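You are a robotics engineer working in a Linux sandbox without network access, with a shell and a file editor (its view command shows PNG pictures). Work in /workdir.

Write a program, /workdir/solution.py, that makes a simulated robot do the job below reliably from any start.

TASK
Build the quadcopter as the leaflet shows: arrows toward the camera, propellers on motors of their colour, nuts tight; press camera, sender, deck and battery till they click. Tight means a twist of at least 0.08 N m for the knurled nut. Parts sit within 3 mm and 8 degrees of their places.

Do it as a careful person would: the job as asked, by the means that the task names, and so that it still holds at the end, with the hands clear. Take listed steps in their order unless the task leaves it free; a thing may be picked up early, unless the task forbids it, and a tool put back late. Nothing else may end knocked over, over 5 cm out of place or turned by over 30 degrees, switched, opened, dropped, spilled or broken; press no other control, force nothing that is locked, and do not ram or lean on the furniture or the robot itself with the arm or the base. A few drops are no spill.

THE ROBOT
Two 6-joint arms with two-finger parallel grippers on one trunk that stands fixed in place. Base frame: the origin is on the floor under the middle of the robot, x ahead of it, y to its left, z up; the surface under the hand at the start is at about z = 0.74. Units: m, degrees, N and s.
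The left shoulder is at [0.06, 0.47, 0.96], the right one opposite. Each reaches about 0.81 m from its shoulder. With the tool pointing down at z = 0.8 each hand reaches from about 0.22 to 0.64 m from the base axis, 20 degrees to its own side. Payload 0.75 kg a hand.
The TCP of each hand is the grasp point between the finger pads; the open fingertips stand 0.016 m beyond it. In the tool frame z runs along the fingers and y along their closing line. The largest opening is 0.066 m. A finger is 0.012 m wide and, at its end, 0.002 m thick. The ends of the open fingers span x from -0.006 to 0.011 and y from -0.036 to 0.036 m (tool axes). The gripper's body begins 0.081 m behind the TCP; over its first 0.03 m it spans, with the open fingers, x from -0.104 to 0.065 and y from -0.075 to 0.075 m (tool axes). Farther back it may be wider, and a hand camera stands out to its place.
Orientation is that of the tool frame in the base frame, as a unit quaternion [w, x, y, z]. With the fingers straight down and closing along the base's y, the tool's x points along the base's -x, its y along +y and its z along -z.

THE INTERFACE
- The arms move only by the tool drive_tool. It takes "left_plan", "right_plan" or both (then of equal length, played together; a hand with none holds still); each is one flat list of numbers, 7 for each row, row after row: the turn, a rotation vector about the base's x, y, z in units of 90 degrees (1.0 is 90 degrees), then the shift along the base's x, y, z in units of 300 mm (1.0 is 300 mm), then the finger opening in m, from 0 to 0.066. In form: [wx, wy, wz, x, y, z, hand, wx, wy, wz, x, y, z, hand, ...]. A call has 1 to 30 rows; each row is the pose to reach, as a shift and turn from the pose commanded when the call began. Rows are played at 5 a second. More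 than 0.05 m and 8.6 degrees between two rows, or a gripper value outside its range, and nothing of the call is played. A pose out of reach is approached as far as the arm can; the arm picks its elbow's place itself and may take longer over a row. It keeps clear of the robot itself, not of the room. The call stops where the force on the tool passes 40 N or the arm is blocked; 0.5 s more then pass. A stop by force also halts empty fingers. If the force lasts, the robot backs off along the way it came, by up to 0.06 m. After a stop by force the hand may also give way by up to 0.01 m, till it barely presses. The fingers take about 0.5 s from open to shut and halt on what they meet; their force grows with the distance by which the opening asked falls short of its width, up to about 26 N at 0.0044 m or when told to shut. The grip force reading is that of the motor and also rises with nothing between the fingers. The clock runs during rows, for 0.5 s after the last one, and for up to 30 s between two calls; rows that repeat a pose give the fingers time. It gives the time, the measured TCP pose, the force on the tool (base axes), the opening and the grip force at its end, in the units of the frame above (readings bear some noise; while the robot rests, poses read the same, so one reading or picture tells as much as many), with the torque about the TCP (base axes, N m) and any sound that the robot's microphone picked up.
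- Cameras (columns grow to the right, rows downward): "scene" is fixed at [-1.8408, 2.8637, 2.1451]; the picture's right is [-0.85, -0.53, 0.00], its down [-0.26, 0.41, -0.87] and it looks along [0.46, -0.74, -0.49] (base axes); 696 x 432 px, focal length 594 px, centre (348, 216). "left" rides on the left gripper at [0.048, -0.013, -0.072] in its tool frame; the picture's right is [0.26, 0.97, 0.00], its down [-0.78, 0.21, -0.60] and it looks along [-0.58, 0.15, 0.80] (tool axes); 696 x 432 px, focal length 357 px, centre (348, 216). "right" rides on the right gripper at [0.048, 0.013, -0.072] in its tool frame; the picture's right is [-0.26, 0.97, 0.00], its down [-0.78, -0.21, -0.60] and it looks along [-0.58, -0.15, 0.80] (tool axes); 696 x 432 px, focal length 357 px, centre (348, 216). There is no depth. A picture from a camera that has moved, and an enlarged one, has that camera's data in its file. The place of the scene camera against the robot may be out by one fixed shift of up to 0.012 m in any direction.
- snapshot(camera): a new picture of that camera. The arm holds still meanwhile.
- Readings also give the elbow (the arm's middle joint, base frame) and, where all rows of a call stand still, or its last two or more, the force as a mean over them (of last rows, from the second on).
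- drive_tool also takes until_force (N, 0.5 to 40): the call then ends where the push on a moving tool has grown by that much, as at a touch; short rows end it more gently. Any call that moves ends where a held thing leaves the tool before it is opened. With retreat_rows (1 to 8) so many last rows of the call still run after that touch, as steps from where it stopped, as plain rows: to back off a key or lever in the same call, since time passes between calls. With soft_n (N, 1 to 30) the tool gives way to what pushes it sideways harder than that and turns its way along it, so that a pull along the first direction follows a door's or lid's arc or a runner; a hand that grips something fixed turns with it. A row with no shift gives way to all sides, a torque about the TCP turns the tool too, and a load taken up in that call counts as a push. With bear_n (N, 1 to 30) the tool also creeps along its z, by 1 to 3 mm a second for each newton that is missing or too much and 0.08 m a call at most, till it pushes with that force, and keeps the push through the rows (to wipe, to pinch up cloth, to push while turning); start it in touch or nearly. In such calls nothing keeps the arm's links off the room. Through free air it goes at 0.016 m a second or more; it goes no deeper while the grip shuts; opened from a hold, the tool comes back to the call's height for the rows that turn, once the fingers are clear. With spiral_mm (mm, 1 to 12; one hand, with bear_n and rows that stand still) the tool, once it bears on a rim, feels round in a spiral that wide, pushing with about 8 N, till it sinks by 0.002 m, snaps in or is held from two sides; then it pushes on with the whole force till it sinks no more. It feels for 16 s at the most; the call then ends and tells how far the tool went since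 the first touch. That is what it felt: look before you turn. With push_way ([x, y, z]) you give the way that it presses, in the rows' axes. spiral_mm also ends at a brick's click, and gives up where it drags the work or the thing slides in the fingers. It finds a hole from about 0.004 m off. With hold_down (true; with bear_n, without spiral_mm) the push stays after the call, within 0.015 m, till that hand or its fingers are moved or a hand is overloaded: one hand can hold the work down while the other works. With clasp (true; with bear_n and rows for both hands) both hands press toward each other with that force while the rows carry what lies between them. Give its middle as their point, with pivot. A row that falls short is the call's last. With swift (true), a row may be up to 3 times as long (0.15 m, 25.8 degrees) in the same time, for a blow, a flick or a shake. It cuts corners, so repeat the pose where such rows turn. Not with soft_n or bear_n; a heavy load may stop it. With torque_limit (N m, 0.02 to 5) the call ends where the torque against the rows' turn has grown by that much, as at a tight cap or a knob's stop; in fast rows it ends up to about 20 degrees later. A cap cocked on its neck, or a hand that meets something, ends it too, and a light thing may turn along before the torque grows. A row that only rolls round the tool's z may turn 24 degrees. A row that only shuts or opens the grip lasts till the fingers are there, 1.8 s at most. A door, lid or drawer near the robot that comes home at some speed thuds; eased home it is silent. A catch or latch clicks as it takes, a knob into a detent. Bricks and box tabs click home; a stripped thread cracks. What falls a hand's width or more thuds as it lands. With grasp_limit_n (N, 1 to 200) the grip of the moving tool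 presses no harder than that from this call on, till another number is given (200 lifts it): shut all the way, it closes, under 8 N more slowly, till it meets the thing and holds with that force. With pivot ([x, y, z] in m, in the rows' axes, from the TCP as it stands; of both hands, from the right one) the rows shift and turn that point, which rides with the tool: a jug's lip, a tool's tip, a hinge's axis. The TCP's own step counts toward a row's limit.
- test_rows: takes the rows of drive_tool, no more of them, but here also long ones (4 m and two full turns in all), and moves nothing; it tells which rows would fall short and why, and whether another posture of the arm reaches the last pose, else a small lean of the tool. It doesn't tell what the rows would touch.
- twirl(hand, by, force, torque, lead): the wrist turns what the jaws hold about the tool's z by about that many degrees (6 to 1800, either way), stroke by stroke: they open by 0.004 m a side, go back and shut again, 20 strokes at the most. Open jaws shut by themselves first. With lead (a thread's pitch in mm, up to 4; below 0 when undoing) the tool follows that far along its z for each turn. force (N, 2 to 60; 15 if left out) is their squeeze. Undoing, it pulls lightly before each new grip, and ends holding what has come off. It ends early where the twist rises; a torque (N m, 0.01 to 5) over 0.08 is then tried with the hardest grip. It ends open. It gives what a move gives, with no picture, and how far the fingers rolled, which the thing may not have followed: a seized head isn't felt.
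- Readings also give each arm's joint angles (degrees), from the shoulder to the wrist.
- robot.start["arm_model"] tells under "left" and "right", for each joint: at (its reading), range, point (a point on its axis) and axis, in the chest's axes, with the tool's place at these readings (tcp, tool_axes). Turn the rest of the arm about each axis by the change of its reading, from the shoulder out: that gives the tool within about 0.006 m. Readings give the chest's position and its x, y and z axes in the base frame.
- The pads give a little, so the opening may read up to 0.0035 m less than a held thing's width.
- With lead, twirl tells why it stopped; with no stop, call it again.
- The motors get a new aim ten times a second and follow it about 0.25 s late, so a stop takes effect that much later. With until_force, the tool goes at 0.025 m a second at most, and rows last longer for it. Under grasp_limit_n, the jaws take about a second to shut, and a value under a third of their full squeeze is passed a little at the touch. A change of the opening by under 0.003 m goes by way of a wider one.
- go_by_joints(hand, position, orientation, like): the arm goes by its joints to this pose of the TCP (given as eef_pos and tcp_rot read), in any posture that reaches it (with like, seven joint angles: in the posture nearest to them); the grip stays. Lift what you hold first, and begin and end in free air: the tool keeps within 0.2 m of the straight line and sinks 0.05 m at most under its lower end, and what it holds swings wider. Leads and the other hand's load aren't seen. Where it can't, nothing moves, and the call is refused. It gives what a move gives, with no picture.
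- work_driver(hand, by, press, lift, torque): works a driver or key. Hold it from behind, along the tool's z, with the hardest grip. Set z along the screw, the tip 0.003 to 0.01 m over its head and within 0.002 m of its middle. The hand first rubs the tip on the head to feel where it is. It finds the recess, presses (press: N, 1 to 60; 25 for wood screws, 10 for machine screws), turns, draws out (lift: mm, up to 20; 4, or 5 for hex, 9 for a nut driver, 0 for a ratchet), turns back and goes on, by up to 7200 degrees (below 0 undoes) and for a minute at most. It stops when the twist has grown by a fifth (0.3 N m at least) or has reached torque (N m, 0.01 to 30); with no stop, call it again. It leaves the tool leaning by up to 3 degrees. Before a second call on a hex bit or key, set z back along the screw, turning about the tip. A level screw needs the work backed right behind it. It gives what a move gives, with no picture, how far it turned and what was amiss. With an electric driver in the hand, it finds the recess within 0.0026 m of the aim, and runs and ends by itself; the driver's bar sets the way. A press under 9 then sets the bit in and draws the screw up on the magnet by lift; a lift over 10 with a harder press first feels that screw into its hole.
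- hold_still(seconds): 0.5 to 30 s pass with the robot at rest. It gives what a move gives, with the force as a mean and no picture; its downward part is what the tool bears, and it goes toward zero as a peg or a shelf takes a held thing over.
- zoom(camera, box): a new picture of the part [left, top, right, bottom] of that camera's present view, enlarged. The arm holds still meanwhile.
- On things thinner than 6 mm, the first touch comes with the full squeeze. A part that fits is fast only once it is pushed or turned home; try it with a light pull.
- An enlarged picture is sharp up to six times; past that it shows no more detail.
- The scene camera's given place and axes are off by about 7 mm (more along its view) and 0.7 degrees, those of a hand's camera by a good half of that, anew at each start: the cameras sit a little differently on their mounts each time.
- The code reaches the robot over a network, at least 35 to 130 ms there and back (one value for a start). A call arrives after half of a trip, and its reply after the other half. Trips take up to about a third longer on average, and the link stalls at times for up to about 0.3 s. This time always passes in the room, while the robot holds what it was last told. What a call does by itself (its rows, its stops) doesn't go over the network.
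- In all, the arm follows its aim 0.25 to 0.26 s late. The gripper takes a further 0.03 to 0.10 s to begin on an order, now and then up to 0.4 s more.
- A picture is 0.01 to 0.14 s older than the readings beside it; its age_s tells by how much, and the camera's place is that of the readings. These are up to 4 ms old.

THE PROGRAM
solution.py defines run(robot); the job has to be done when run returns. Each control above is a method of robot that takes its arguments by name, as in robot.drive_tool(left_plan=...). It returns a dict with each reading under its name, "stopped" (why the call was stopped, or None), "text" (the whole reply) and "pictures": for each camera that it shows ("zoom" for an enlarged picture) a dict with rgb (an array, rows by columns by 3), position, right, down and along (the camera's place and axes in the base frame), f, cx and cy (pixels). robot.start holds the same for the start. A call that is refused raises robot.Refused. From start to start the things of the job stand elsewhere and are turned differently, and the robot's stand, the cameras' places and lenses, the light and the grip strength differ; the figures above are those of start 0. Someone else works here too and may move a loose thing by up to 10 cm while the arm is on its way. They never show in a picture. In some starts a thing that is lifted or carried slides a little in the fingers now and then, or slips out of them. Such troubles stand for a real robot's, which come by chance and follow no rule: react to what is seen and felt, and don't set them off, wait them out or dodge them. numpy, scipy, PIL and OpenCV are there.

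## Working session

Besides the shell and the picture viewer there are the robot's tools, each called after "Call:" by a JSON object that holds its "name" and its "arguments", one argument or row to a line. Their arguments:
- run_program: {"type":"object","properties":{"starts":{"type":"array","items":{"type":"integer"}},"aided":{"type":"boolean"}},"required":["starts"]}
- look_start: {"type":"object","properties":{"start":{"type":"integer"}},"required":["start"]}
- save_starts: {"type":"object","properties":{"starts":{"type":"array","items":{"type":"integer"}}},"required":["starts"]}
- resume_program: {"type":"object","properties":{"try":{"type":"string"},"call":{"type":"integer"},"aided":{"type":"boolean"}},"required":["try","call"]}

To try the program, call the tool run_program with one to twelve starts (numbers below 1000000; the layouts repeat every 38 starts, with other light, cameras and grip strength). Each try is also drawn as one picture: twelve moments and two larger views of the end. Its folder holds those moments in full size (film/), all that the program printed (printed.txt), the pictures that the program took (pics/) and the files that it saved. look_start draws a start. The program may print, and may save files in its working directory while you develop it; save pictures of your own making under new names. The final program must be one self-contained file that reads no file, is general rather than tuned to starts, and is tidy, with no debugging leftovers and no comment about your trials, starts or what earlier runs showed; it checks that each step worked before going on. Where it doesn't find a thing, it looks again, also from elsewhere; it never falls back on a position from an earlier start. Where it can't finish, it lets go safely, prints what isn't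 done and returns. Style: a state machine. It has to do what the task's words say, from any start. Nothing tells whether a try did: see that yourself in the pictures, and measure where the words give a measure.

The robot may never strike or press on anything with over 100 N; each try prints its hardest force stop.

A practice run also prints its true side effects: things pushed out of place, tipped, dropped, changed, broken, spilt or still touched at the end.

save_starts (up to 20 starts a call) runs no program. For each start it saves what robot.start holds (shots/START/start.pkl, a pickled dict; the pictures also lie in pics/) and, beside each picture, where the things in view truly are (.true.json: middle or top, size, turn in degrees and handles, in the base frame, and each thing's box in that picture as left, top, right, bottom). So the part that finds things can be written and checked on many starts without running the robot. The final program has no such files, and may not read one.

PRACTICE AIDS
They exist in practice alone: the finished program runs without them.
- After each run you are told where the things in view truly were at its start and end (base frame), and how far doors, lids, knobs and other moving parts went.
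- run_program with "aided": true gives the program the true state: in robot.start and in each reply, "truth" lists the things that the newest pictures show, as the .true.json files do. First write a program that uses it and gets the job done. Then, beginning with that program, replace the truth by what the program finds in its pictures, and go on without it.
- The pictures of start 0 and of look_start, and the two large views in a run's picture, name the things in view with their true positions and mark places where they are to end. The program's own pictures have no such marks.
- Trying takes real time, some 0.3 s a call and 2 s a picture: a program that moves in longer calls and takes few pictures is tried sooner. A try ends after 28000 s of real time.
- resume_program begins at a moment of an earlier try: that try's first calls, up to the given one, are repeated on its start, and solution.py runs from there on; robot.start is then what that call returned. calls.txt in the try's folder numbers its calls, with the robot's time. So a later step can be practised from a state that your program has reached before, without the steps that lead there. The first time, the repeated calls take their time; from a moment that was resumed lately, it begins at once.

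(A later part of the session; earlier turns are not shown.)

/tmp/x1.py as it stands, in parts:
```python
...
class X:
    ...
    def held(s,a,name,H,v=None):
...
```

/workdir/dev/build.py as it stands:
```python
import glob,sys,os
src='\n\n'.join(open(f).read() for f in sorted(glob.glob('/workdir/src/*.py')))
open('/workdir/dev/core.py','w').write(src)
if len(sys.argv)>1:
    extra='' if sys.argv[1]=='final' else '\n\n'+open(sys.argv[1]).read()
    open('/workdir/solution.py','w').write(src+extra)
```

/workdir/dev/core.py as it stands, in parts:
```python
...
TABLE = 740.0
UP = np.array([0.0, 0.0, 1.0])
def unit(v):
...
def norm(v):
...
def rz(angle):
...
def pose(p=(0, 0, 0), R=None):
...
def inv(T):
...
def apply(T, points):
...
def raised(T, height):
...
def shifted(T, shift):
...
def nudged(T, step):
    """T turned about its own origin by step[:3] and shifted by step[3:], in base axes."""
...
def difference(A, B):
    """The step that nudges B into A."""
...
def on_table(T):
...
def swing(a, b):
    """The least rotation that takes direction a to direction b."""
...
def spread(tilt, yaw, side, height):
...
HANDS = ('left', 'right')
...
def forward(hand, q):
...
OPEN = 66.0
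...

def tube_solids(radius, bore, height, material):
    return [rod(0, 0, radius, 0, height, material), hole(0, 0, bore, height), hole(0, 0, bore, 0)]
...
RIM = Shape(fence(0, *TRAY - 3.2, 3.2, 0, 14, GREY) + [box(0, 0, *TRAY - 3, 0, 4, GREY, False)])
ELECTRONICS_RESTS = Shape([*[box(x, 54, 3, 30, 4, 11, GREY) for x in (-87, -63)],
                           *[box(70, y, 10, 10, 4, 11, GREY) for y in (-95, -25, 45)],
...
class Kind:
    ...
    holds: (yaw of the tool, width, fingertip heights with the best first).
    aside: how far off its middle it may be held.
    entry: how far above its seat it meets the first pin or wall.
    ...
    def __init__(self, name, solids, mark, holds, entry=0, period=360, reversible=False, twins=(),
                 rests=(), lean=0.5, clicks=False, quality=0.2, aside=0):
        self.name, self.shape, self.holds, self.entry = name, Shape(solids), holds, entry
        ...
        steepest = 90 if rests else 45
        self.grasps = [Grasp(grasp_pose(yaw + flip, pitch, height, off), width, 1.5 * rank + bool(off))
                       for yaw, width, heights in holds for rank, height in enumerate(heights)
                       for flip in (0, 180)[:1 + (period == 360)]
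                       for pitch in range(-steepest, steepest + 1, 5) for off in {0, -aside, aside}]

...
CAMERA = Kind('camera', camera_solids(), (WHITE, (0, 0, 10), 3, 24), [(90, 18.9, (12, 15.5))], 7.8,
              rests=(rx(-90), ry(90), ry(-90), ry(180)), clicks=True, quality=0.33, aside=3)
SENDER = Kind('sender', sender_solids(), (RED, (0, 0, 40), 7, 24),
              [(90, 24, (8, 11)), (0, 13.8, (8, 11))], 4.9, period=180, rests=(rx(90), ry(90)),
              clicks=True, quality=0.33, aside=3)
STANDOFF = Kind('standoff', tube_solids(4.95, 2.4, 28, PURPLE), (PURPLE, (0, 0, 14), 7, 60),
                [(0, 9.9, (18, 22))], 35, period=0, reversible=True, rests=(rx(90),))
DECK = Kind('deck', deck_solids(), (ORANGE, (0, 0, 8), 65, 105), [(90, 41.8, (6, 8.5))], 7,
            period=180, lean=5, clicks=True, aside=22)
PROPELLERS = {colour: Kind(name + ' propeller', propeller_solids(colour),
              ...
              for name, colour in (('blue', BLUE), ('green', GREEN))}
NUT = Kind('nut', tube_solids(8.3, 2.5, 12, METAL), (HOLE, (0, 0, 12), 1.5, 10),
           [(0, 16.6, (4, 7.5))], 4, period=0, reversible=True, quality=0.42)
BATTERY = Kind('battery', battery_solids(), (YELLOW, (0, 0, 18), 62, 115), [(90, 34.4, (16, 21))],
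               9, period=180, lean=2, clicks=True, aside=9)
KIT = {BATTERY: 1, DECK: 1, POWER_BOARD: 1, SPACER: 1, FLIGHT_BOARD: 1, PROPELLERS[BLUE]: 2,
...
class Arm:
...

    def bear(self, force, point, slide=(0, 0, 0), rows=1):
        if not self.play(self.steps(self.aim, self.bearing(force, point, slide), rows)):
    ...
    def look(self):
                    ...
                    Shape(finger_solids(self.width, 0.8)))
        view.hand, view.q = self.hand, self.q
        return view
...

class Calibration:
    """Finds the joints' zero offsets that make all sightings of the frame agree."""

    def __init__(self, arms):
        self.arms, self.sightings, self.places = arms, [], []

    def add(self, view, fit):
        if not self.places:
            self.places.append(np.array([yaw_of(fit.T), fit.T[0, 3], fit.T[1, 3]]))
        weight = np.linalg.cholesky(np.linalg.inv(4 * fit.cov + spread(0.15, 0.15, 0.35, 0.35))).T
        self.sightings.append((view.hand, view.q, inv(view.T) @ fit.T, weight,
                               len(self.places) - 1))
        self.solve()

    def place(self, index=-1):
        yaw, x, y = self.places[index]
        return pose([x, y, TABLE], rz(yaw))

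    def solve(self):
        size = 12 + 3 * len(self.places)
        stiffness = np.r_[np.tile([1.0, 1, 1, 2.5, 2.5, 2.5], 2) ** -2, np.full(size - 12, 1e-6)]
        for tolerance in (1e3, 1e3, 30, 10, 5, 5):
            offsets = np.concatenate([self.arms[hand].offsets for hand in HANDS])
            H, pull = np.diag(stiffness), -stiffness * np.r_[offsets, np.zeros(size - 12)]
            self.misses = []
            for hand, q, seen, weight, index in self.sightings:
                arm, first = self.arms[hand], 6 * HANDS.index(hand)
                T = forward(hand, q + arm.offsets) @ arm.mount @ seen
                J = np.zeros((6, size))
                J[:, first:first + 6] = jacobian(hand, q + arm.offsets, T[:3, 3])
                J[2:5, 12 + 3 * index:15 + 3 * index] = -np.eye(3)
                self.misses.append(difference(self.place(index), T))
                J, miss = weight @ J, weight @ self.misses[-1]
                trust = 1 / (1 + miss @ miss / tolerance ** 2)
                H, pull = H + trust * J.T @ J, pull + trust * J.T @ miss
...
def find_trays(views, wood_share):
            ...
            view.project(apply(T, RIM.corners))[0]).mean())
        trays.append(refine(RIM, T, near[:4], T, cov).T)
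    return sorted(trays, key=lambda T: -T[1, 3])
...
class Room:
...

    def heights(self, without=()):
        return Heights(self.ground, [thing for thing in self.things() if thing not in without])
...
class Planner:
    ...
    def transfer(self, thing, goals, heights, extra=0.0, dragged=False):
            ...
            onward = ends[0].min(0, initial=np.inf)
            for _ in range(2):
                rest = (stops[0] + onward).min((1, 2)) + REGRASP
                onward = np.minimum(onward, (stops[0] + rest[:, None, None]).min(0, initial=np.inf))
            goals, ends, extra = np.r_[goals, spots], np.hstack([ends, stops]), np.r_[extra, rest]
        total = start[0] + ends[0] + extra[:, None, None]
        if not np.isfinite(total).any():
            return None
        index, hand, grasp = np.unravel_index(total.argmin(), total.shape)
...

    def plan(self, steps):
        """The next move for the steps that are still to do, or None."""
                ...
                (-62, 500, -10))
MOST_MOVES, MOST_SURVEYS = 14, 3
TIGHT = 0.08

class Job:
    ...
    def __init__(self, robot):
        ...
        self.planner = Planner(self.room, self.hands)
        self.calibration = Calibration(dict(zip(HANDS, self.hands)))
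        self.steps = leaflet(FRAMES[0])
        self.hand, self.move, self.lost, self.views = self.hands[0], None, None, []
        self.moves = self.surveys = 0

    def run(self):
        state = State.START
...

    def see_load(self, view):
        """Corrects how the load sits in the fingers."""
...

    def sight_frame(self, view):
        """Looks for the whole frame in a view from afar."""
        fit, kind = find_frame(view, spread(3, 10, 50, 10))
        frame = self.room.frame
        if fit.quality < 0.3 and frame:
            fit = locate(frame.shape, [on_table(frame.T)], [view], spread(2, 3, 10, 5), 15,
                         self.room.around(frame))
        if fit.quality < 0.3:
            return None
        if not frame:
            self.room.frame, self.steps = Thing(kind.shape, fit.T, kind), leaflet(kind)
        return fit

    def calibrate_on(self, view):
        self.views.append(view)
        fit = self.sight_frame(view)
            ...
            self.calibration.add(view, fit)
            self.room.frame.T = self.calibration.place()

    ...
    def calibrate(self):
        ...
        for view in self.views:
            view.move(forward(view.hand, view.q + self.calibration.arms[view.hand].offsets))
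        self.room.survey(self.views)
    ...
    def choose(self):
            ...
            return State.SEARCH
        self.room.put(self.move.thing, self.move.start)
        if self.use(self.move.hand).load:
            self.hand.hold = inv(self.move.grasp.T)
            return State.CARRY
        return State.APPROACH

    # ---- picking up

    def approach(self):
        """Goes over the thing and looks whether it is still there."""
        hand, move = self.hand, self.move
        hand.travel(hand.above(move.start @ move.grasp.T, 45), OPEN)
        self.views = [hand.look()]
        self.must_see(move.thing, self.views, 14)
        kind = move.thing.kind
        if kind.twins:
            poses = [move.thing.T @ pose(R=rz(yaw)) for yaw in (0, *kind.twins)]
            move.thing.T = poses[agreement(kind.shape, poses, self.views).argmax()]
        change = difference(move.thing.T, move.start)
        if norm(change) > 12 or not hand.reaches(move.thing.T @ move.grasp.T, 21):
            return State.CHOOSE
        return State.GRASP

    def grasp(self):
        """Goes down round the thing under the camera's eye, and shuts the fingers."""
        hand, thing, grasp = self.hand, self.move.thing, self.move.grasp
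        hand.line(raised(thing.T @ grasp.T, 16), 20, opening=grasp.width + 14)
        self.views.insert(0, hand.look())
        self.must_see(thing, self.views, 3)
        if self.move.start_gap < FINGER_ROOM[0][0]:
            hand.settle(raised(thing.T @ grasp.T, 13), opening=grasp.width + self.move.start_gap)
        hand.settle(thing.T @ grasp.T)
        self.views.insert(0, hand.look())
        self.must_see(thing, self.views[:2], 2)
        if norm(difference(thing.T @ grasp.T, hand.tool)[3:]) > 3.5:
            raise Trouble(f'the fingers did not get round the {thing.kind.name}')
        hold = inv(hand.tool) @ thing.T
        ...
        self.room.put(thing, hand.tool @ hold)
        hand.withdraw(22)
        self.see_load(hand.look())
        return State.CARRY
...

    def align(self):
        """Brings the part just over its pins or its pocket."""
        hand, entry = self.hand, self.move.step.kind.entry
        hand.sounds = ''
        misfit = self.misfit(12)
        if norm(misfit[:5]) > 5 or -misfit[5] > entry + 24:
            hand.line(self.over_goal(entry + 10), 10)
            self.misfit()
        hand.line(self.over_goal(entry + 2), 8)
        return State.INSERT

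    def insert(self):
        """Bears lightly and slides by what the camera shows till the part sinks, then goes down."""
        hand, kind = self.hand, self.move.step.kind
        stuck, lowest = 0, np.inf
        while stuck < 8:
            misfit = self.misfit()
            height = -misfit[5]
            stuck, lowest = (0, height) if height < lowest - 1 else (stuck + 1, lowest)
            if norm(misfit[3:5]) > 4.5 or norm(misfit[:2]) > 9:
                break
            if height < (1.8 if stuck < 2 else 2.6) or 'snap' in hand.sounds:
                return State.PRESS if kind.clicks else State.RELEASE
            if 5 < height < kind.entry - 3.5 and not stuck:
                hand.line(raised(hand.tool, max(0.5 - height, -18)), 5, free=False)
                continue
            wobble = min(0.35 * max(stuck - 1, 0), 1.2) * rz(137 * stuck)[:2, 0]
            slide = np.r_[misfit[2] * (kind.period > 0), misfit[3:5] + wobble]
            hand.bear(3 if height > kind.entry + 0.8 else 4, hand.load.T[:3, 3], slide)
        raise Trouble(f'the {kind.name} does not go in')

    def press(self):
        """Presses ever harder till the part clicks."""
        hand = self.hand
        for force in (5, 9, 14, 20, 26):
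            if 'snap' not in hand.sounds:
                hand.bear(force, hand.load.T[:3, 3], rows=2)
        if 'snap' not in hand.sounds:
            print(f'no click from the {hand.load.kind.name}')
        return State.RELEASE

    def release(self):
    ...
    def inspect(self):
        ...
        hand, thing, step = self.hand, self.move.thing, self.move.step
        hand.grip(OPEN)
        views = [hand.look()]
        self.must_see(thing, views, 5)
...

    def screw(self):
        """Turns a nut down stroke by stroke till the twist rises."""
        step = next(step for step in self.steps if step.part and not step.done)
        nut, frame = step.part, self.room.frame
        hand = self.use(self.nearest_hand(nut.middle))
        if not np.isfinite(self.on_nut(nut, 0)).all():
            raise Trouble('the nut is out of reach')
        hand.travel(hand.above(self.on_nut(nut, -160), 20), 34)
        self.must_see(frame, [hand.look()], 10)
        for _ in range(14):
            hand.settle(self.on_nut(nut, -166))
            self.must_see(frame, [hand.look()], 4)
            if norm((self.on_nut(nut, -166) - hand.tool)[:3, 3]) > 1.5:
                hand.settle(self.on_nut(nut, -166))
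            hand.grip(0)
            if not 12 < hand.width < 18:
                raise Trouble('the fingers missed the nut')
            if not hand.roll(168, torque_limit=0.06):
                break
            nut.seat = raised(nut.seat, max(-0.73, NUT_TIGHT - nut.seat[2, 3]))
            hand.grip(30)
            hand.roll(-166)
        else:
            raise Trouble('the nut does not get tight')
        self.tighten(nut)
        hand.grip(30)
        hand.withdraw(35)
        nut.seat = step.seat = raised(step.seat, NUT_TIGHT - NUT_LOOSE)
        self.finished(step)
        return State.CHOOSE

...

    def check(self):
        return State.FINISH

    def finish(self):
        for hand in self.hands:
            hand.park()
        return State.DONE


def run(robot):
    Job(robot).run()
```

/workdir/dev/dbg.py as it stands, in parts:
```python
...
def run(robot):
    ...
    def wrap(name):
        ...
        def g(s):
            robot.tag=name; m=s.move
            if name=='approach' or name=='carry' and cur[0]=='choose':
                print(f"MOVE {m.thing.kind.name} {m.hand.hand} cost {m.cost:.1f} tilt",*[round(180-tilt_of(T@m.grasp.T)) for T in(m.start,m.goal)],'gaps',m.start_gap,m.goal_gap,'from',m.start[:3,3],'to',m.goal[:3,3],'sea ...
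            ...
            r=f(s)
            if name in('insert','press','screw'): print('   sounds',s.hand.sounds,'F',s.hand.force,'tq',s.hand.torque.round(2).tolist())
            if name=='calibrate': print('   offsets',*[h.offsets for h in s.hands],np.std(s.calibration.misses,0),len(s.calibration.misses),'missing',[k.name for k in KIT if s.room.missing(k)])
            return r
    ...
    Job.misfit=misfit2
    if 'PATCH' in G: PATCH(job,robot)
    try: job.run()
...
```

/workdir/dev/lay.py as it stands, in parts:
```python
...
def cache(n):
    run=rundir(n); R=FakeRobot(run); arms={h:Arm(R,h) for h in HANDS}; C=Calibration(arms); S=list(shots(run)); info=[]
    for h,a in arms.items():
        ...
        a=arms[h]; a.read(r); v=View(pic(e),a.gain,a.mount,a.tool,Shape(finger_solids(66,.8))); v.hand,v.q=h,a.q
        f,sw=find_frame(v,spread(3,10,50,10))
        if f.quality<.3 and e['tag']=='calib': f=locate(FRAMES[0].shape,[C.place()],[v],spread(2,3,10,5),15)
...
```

```bash
cd /workdir/dev; cp -r ../src ../old/src_020; cat > ed.py <<'E'
def sub(f,a,b,n=1):
    import glob
    p=glob.glob(f'/workdir/src/{f}*.py')[0]; s=open(p).read(); assert s.count(a)==n,(f,a[:50],s.count(a)); open(p,'w').write(s.replace(a,b))
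def fn(f,name,new):
    """replace a def (method or function) by new text"""
    import glob,re
    p=glob.glob(f'/workdir/src/{f}*.py')[0]; L=open(p).read().split('\n'); I=[i for i,l in enumerate(L) if re.match(rf'\s*(def|class) {name}\b',l)]; assert len(I)==1,(name,I)
    i=I[0]; ind=len(L[i])-len(L[i].lstrip()); j=i+1
    while j<len(L) and (not L[j].strip() or len(L[j])-len(L[j].lstrip())>ind): j+=1
    while not L[j-1].strip(): j-=1
    open(p,'w').write('\n'.join(L[:i]+(new.strip('\n').split('\n') if new else [])+L[j+(not new)*(1+(ind==0)):]))
E
python - <<'E'
from ed import *
fn('c','tube_solids','''
def standoff_solids():
    return [rod(0, 0, 4.77, 0, 28, ANODISED), hole(0, 0, 2.17, 28), hole(0, 0, 2.17, 0)]


def nut_solids():
    return [rod(0, 0, 8.32, 2, 12, METAL), rod(0, 0, 7.5, 0, 2, METAL),
            hole(0, 0, 2.43, 12), hole(0, 0, 2.43, 0)]
''')
sub('c',"tube_solids(4.95, 2.4, 28, PURPLE)","standoff_solids()")
sub('c',"[(0, 9.9, (18, 22))]","[(0, 9.6, (18, 22))]")
sub('c',"tube_solids(8.3, 2.5, 12, METAL)","nut_solids()")
sub('c',"4, period=0, reversible=True, quality=0.42)","4, period=0, quality=0.42)")
sub('c',"ELECTRONICS_RESTS =","TRAY_OUTLINE = Shape([box(0, 0, *TRAY - 1.5, 2.4, 13.8, GREY)])\nELECTRONICS_RESTS =")
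sub('c',"aside: how far off its middle it may be held.","asides: how far off its middle it may be held, away from the hand's camera, and at what cost.")
sub('c',"quality=0.2, aside=0):","quality=0.2, asides=((0, 0),)):")
sub('c',"width, 1.5 * rank + bool(off))","width, 1.5 * rank + cost)")
sub('c',"for off in {0, -aside, aside}]","for off, cost in asides]")
sub('c',"clicks=True, quality=0.33, aside=3)\nSENDER","clicks=True, quality=0.33,\n              asides=((0, 0), (-3, 1), (3, 1)))\nSENDER")
sub('c',"quality=0.33, aside=3)","quality=0.33, asides=((0, 0), (-3, 1), (3, 1)))")
sub('c',"aside=22)","asides=((-20, 0), (0, 5), (22, 5)))")
sub('c',"aside=9)","asides=((-12, 0), (0, 3), (10, 3)))")
sub('h',"refine(RIM, T, near[:4], T, cov)","refine(TRAY_OUTLINE, T, near[:4], T, cov)")
sub('e',"def bear(self, force","def bear(self, force")
fn('f','find_frame','''
def find_frame(view, cov, known=None, riders=()):
    """The frame's fit and kind, from its motors. Its front is where the orange cradle is, or,
    under the shapes that ride on it, about where it was known to be."""
    motors = [(b.middle, colour) for colour in (BLUE, GREEN)
              for b in blobs(view, colour, TABLE + MOTOR_TOP - 1)
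              if 20 < b.width < 45 and (b.length < 1.45 * b.width or riders and 115 < b.length < 145)]
    cradles = [b.middle for b in blobs(view, ORANGE, TABLE + 15, 9) if 12 < b.length < 45]
    marks = np.array([(x, y, MOTOR_TOP - 1) for x, y in MOTORS] + [(0, -64, 15)])
    guesses = {}
    for (a, _), (b, _) in itertools.combinations(motors, 2):
        for i, j in itertools.permutations(range(4), 2):
            if abs(norm(b - a) / norm(marks[j] - marks[i]) - 1) > 0.2:
                continue
            R = swing(marks[j] - marks[i], b - a)
            T = pose((a + b - R @ (marks[i] + marks[j])) / 2, R)
            places = apply(T, marks)
            match = tuple((k, n) for k in range(4) for n, (p, _) in enumerate(motors)
                          if norm(p - places[k]) < 28)
            swapped = {motors[n][1] != MOTOR_COLOURS[k] for k, n in match}
            fronted = R[:, 0] @ known[:3, 0] > 0 if riders else any(
                norm(cradle - places[4]) < 25 for cradle in cradles)
            if len(swapped) == 1 and fronted:
                pixels = view.project([motors[n][0] for _, n in match])[0]
                T, misfit = fit_points(view, T, marks[[k for k, _ in match]], pixels, cov)
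                guesses[match] = misfit - 30 * len(match), T, FRAMES[swapped.pop()]
    best = Fit(np.eye(4), cov), None
    for _, T, kind in sorted(guesses.values(), key=lambda guess: guess[0])[:2 + 2 * bool(riders)]:
        fit = refine(kind.shape, T, [view], T, cov, [(shape, T @ seat) for shape, seat in riders],
                     rounds=((10, 6, 3), (6, 3, 1.5), (3, 1.2, 0.8)))
        if fit.quality > best[0].quality:
            best = fit, kind
    return best
''')
fn('g','Calibration','''
class Calibration:
    """Finds the joints' zero offsets that make all sightings of the frame agree."""

    STIFFNESS = np.r_[np.tile([1.0, 1, 1, 2.5, 2.5, 2.5], 2) ** -2, np.full(3, 1e-6)]

    def __init__(self, arms):
        self.arms, self.sightings, self.place, self.trusts = arms, [], None, []

    def add(self, view, fit):
        if self.place is None:
            self.place = on_table(fit.T)
        weight = np.linalg.cholesky(np.linalg.inv(4 * fit.cov + spread(0.15, 0.15, 0.35, 0.35))).T
        self.sightings.append((view.arm, view.q, inv(view.tool) @ fit.T, weight))
        for tolerance in (1e3, 1e3, 30, 10, 5, 5):
            self.improve(tolerance)

    def improve(self, tolerance):
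        """One robust least-squares step on the offsets and the frame's place."""
        H, self.trusts = np.diag(self.STIFFNESS), []
        pull = -self.STIFFNESS * np.r_[self.arms[0].offsets, self.arms[1].offsets, 0, 0, 0]
        for arm, q, seen, weight in self.sightings:
            T, first = forward(arm.hand, q + arm.offsets) @ seen, 6 * self.arms.index(arm)
            J = np.zeros((6, 15))
            J[:, first:first + 6] = jacobian(arm.hand, q + arm.offsets, T[:3, 3])
            J[2:5, 12:] = -np.eye(3)
            J, miss = weight @ J, weight @ difference(self.place, T)
            self.trusts.append(1 / (1 + miss @ miss / tolerance ** 2))
            H, pull = H + self.trusts[-1] * J.T @ J, pull + self.trusts[-1] * J.T @ miss
        step = np.linalg.solve(H, pull)
        for arm, change in zip(self.arms, step[:12].reshape(2, 6)):
            arm.offsets = arm.offsets + change
        self.place = nudged(self.place, np.r_[0, 0, step[12:], 0])
''')
sub('e',"view.hand, view.q = self.hand, self.q","view.arm, view.q = self, self.q")
sub('k',"Calibration(dict(zip(HANDS, self.hands)))","Calibration(self.hands)")
sub('k',"self.calibration.place()","self.calibration.place")
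sub('k',"forward(view.hand, view.q + self.calibration.arms[view.hand].offsets)","forward(view.arm.hand, view.q + view.arm.offsets)")
sub('k',"MOST_MOVES, MOST_SURVEYS = 14, 3\nTIGHT = 0.08","MOST_MOVES, MOST_SURVEYS = 24, 3\nTIGHT, WRIST_FRICTION = 0.08, 0.06")
fn('k','see','''
    def shows(self, thing, view):
        """Whether enough of the frame should show past the fingers and their load to fit it."""
        return Outline(thing.shape, thing.T, view, self.room.around(thing)).weight.sum() > 55

    def see(self, thing, views, reach, cov=None):
        """Corrects a thing's pose from close views, the newest first; False if it isn't there."""
        kind, T = thing.kind, thing.T
        if cov is None:
            T, cov = self.room.expected(thing, reach)
        turns = (0, -reach / 2.5, reach / 2.5) if reach > 6 and kind.period else (0,)
        fit = locate(kind.shape, [nudged(T, [0, 0, angle, 0, 0, 0]) for angle in turns], views, cov,
                     reach, self.room.around(thing))
        if not kind.period:
            fit.T[:3, :3] = swing(T[:3, 2], fit.T[:3, 2]) @ T[:3, :3]
        if fit.quality > kind.quality:
            self.room.put(thing, fit.T)
        return fit.quality > kind.quality
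''')
sub('h',"    def heights(self",'''    def expected(self, thing, reach):
        """The pose at which to look for a thing and its covariance. Low things stand on the floor."""
        if thing is self.frame:
            return on_table(thing.T), spread(0.3, 0.5 + reach / 3, reach, 0.8)
        lift = apply(thing.T, thing.shape.corners)[:, 2].min() - self.floor(thing.middle)
        if lift < 3.5 and thing.kind.lean < 1:
            return raised(thing.T, -0.3 - lift), spread(0.4, 8, 10, 0.25)
        return thing.T, spread(thing.kind.lean + 0.3, 8, 10, 2)

    def see_trays(self, view):
        """Corrects the places of the trays, which slide easily."""
        for tray in self.trays[:2]:
            fit = refine(TRAY_OUTLINE, tray.T, [view], tray.T, spread(0.02, 0.5, 2, 0.1),
                         self.around(tray), rounds=((12, 6, 2), (3, 1.2, 0.8)))
            if fit.quality > 0.4 and fit.support > 60:
                tray.T = on_table(fit.T)
        self.trays[2].T = self.trays[0].T

    def heights(self''')
fn('k','see_load','''
    def see_load(self, view, cov=None):
        """Corrects how the load sits in the fingers. Unless it has slid, its distance is kept."""
        hand, load, before = self.hand, self.hand.load, self.hand.load.T
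        sight, steady = unit(load.middle - view.eye), spread(0.7, 1, 1, 1)
        steady[3:, 3:] -= 0.998 * np.outer(sight, sight)
        seen = self.see(load, [view], 3, steady if cov is None else cov)
        if not seen or cov is None and norm(difference(load.T, before) / [3, 3, 3, 1, 1, 1]) > 1:
            self.see(load, [view], 10, spread(8, 8, 4, 3))
        hand.hold = inv(hand.tool) @ load.T
''')
fn('k','misfit','''
    def misfit(self, view, reach=3):
        """The turn and shift from the load to its seat, as a view shows them."""
        frame = self.room.frame
        self.see_load(view)
        if self.shows(frame, view):
            self.must_see(frame, [view], reach)
        return difference(frame.T @ self.move.step.seat, self.hand.load.T)
''')
fn('k','sight_frame','''
    def sight_frame(self, view):
        """The fit of the frame in a view from afar, or None."""
        frame, cov = self.room.frame, spread(3, 10, 50, 10)
        riders = [(part.shape, part.seat) for part in self.room.assembly()[1:]]
        fit, kind = find_frame(view, cov, frame and frame.T, riders)
        if frame and (fit.quality < 0.3 or kind is not frame.kind):
            fit = locate(frame.shape, [on_table(frame.T)], [view], spread(2, 3, 10, 5), 15,
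                         self.room.around(frame))
        if fit.quality < 0.3:
            return None
        if not frame:
            self.room.frame, self.steps = Thing(kind.shape, fit.T, kind), leaflet(kind)
        return fit
''')
fn('k','approach','''
    def approach(self):
        """Goes over the thing and looks whether it is still there, with room round it."""
        hand, move, thing, kind = self.hand, self.move, self.move.thing, self.move.thing.kind
        hand.travel(hand.above(move.start @ move.grasp.T, 45), OPEN)
        self.views = [hand.look()]
        self.room.see_trays(self.views[0])
        self.must_see(thing, self.views, 14)
        if kind.twins:
            poses = [thing.T @ pose(R=rz(yaw)) for yaw in (0, *kind.twins)]
            thing.T = poses[agreement(kind.shape, poses, self.views).argmax()]
        tool, heights = thing.T @ move.grasp.T, self.room.heights(self.room.with_riders(thing))
        gap = self.planner.finger_room(tool[None], move.grasp.width, heights)[1][0]
        if norm(difference(thing.T, move.start)) > 12 or not hand.reaches(tool, 21):
            return State.CHOOSE
        if gap < min(move.start_gap, 8) and self.looked is not thing:
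            self.looked = thing
            return State.CHOOSE
        self.move = move._replace(start_gap=gap or move.start_gap)
        return State.GRASP
''')
sub('k',"        self.moves = self.surveys = 0\n\n    def run","        self.looked, self.moves, self.surveys = None, 0, 0\n\n    def run")
sub('k','''        hand.settle(thing.T @ grasp.T)
        self.views.insert(0, hand.look())
        self.must_see(thing, self.views[:2], 2)
        if norm(difference(thing.T @ grasp.T, hand.tool)[3:]) > 3.5:
            raise''','''        for _ in range(2):
            hand.settle(thing.T @ grasp.T)
            self.must_see(thing, [hand.look()], 3)
            if norm((thing.T @ grasp.T - hand.tool)[:3, 3]) < 3:
                break
        else:
            raise''')
sub('k',"self.must_see(thing, self.views, 3)","self.must_see(thing, self.views, 5)")
sub('k',"""        hand.withdraw(22)
        self.see_load(hand.look())""","""        hand.withdraw(22)
        self.see_load(hand.look(), spread(1.5, 3, 1, 0.15))""")
fn('k','align','''
    def align(self):
        """Brings the part just over its pins or its pocket."""
        hand, entry = self.hand, self.move.step.kind.entry
        hand.sounds, view = '', hand.look()
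        if not self.shows(self.room.frame, view):
            aside = hand.above(shifted(hand.tool, 35 * unit(hand.tool[:3, 0] * [1, 1, 0])), 5)
            self.misfit(hand.look_from(aside), 12)
            view = hand.look_from(hand.above(self.over_goal(0), entry + 10))
        misfit = self.misfit(view, 12)
        if norm(misfit[:5]) > 6 or -misfit[5] > entry + 24:
            hand.line(self.over_goal(entry + 10), 10)
            self.misfit(hand.look())
        hand.line(self.over_goal(entry + 2), 8)
        return State.INSERT
''')
fn('k','insert','''
    def insert(self):
        """Bears lightly and slides by what the camera shows till the part sinks and comes to rest."""
        hand, kind = self.hand, self.move.step.kind
        stuck, push, lowest = 0, 3.5, np.inf
        for _ in range(26):
            misfit = self.misfit(hand.look())
            height, touches = -misfit[5], hand.force[2] > 3.8
            sinks, lowest = height < lowest - 0.9, min(height, lowest)
            stuck = 0 if sinks else stuck + touches
            push = np.clip(push + (4.5 - hand.force[2]) * (0.4 if touches or not sinks else 0), 1.5, 8)
            if norm(misfit[3:5]) > 6 or norm(misfit[:2]) > 9 or stuck > 10:
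                break
            if 'snap' in hand.sounds or height < (2.6 if stuck > 2 else 1.9 if touches else 0.4):
                return State.PRESS if kind.clicks else State.RELEASE
            if 4 < height < kind.entry - 4.5 and sinks:
                hand.line(raised(hand.tool, max(-0.5 - height, -18)), 5, free=False)
                continue
            wobble = min(0.4 * max(stuck - 1, 0), 1.5) * rz(137 * stuck)[:2, 0]
            gain = 1 if touches else 0.7
            slide = np.r_[misfit[2] * (kind.period > 0), gain * misfit[3:5] + wobble]
            hand.bear(push, hand.load.T[:3, 3], slide)
        raise Trouble(f'the {kind.name} does not go in')
''')
fn('k','press','''
    def press(self):
        """Presses ever harder till the part clicks."""
        hand, forces = self.hand, [27, 21, 15, 10, 6]
        while 'snap' not in hand.sounds:
            if not forces:
                raise Trouble(f'the {hand.load.kind.name} does not click')
            hand.bear(forces.pop(), hand.load.T[:3, 3], rows=2)
        return State.RELEASE
''')
sub('k',"""        hand.grip(OPEN)
        views = [hand.look()]""","""        hand.grip(OPEN)
        views = [hand.look()]""")
fn('k','screw','''
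    def screw(self):
        """Turns a nut down stroke by stroke till it is tight."""
        step = next(step for step in self.steps if step.part and not step.done)
        nut, frame = step.part, self.room.frame
        hand = self.use(self.nearest_hand(nut.middle))
        hand.travel(hand.above(self.on_nut(nut, -160), 20), 34)
        self.must_see(frame, [hand.look()], 10)
        hand.line(self.on_nut(nut, -166), 8)
        for _ in range(14):
            self.must_see(frame, [hand.look()], 4)
            if norm((self.on_nut(nut, -166) - hand.tool)[:3, 3] * [1, 1, 0.5]) > 1.3:
                hand.settle(self.on_nut(nut, -166))
            hand.roll(168, 0, torque_limit=0.06)
            if not 12 < hand.width < 18:
                step.part = None
                self.lose(nut)
                raise Trouble('the fingers missed the nut')
            if hand.stopped and self.tighten():
                break
            nut.seat = raised(nut.seat, max(-0.73, NUT_TIGHT - nut.seat[2, 3]))
            hand.roll(-166, 30)
        else:
            raise Trouble('the nut does not get tight')
        hand.grip(30)
        hand.withdraw(35)
        nut.seat = step.seat = raised(step.seat, NUT_TIGHT - NUT_LOOSE)
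        self.finished(step)
        return State.CHOOSE
''')
fn('k','tighten','''
    def tighten(self):
        """Turns on by small steps till the wrist feels that the nut is tight; False if it runs on."""
        hand = self.hand
        for _ in range(5):
            if hand.twist() > TIGHT + WRIST_FRICTION:
                return True
            hand.roll(min(hand.aim[5] + 2.5, 175), 0)
        return False
''')
fn('e','roll','''
    def roll(self, angle, opening, **options):
        """Sets the fingers, then turns the last joint alone to an angle."""
        aims = np.linspace(self.aim, [*self.aim[:5], angle], 2 + int(abs(angle - self.aim[5]) / 23))
        aims = list(aims[int(opening == self.opening):])
        self.play(aims, [opening] * len(aims), **options)

    def twist(self):
        """The torque against a rising last joint."""
        return -self.torque @ self.tool[:3, 2]
''')
fn('k','check','''
    def check(self):
        """Looks the finished quadcopter over from several sides."""
        frame = self.room.frame
        hand = self.use(self.nearest_hand(frame.middle))
        views = [hand.look_from(T) for T in hand.viewpoints(frame.middle, 230, 3)]
        self.see(frame, views, 6)
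        for step in self.steps:
            if step.seat[2, 3] >= MOTOR_TOP:
                near = best_views(views, step.part.middle, step.part.shape.radius, 3) or views
                step.done = self.see(step.part, near, 3) and self.sits(step.part, step.seat, near[0])
        return State.FINISH
''')
fn('k','finish','''
    def finish(self):
        """Sets down what is still held and takes the hands away."""
        if self.hand.load:
            self.move = self.planner.dropping(self.hand.load)
            if self.move:
                self.take_over()
                self.carry()
                self.set_down()
                self.release()
        for hand in self.hands:
            hand.park()
        return State.DONE
''')
sub('k','''        self.room.put(self.move.thing, self.move.start)
        if self.use(self.move.hand).load:
            self.hand.hold = inv(self.move.grasp.T)
            return State.CARRY
        return State.APPROACH
''','''        self.take_over()
        return State.CARRY if self.hand.load else State.APPROACH

    def take_over(self):
        """Takes on the planned move's hand and its choice among the thing's like-looking poses."""
        self.room.put(self.move.thing, self.move.start)
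        if self.use(self.move.hand).load:
            self.hand.hold = inv(self.move.grasp.T)
''')
sub('i',"    def plan(self",'''    def dropping(self, load):
        """A move that frees the hand, or None."""
        return self.relocating([], [], True) if load is self.room.frame else self.clearing(load)

    def plan(self''')
s=open('dbg.py').read()
s=s.replace("np.std(s.calibration.misses,0),len(s.calibration.misses)","np.array(s.calibration.trusts)").replace("if name in('insert','press','screw'): print(","if name=='screw': print('   NOTE twist',getattr(s,'tw',0),s.hand.sounds)\n            if name in('insert','press'): print(")
s=s.replace("    if 'PATCH'","""    tw=Arm.twist
    def tw2(s): t=tw(s); job.tw=round(t,2); print('     twist',job.tw); return t
    Arm.twist=tw2
    if 'PATCH'""")
open('dbg.py','w').write(s)
E
python build.py dbg.py; grep -n "view.hand\|v.hand\|Calibration" lay.py | head; (python t_det.py $(seq 0 2 37) & python t_det.py $(seq 1 2 37); wait)
```

```text
10:    run=rundir(n); R=FakeRobot(run); arms={h:Arm(R,h) for h in HANDS}; C=Calibration(arms); S=list(shots(run)); info=[]
14:        a=arms[h]; a.read(r); v=View(pic(e),a.gain,a.mount,a.tool,Shape(finger_solids(66,.8))); v.hand,v.q=h,a.q
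26:        o,m,g=d['arms'][h]; v=View(dict(p,rgb=cv2.imread(p['file'])[...,::-1]),g,m,forward(h,q+o),fing); v.hand,v.q,v.tag=h,q,tag; V.append(v)
36 19 ['nut']
25 19 ['nut', 'nut', 'nut', 'nut']
```

```bash
cd /workdir/dev; python - <<'E'
from lay import *
ims=[]
for n in (25,36):
    d=layout(n); V=d['V']; R=pickle.load(open(f'../cache/room{n}.pkl','rb'))
    print([t['centre'] for t in d['truth'] if 'nut' in t['name']])
    for k,T in R['parts']:
        if k=='nut':
            f=fit_part(NUT,apply(T,NUT.mark),V); print(' got',T[:3,3],round(f.quality,2),round(f.support)); ims.append(draw(best_views(V,T[:3,3],10,1)[0],[(NUT.shape,f.T)],6,170))
    for t in d['truth']:
        if 'nut' in t['name']: p=np.array(t['centre'])*1e3+6*UP; f=fit_part(NUT,p,V); print(' true',f.T[:3,3],round(f.quality,2),round(f.support)); ims.append(draw(best_views(V,p,10,1)[0],[(NUT.shape,f.T)],6,170))
sheet(ims,8)
E
```

```text
[]
 got [ 285.39 -426.27  740.02] 0.88 131
 got [ 611.67 -165.76  740.09] 0.81 236
 got [ 628.73 -305.81  740.9 ] 0.78 234
 got [ 288.94 -214.3   740.25] 0.65 203
[[0.323, -0.184, 0.746], [0.626, -0.32, 0.746], [0.545, -0.229, 0.75]]
 got [ 324.9  -179.3   740.03] 0.8 252
 got [ 629.77 -311.01  740.03] 0.79 235
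 got [613.38 -31.69 740.03] 0.77 262
 got [ 548.43 -220.2   744.02] 0.68 246
 true [ 324.9 -179.3  739.3] 0.8 251
 true [ 627.59 -315.38  733.66] 0.35 105
 true [ 543.21 -228.26  744.2 ] 0.24 85
```

View /tmp/m.png

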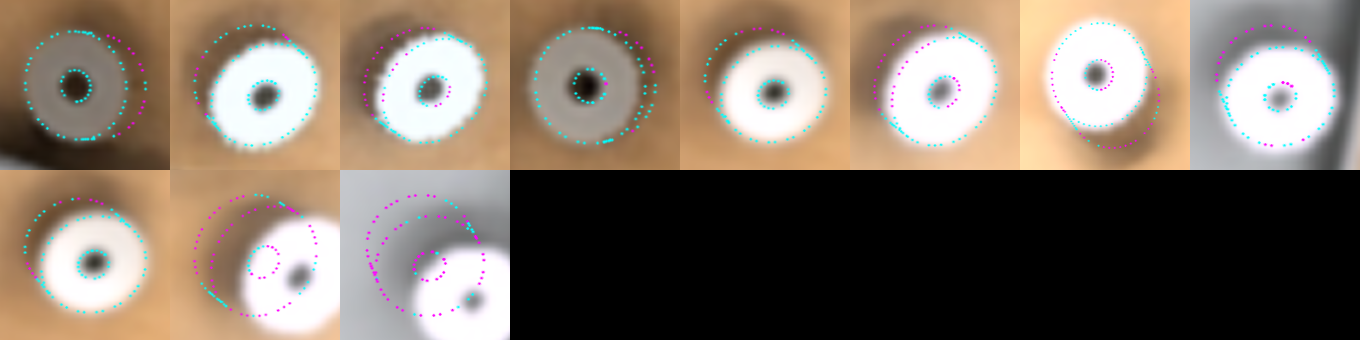

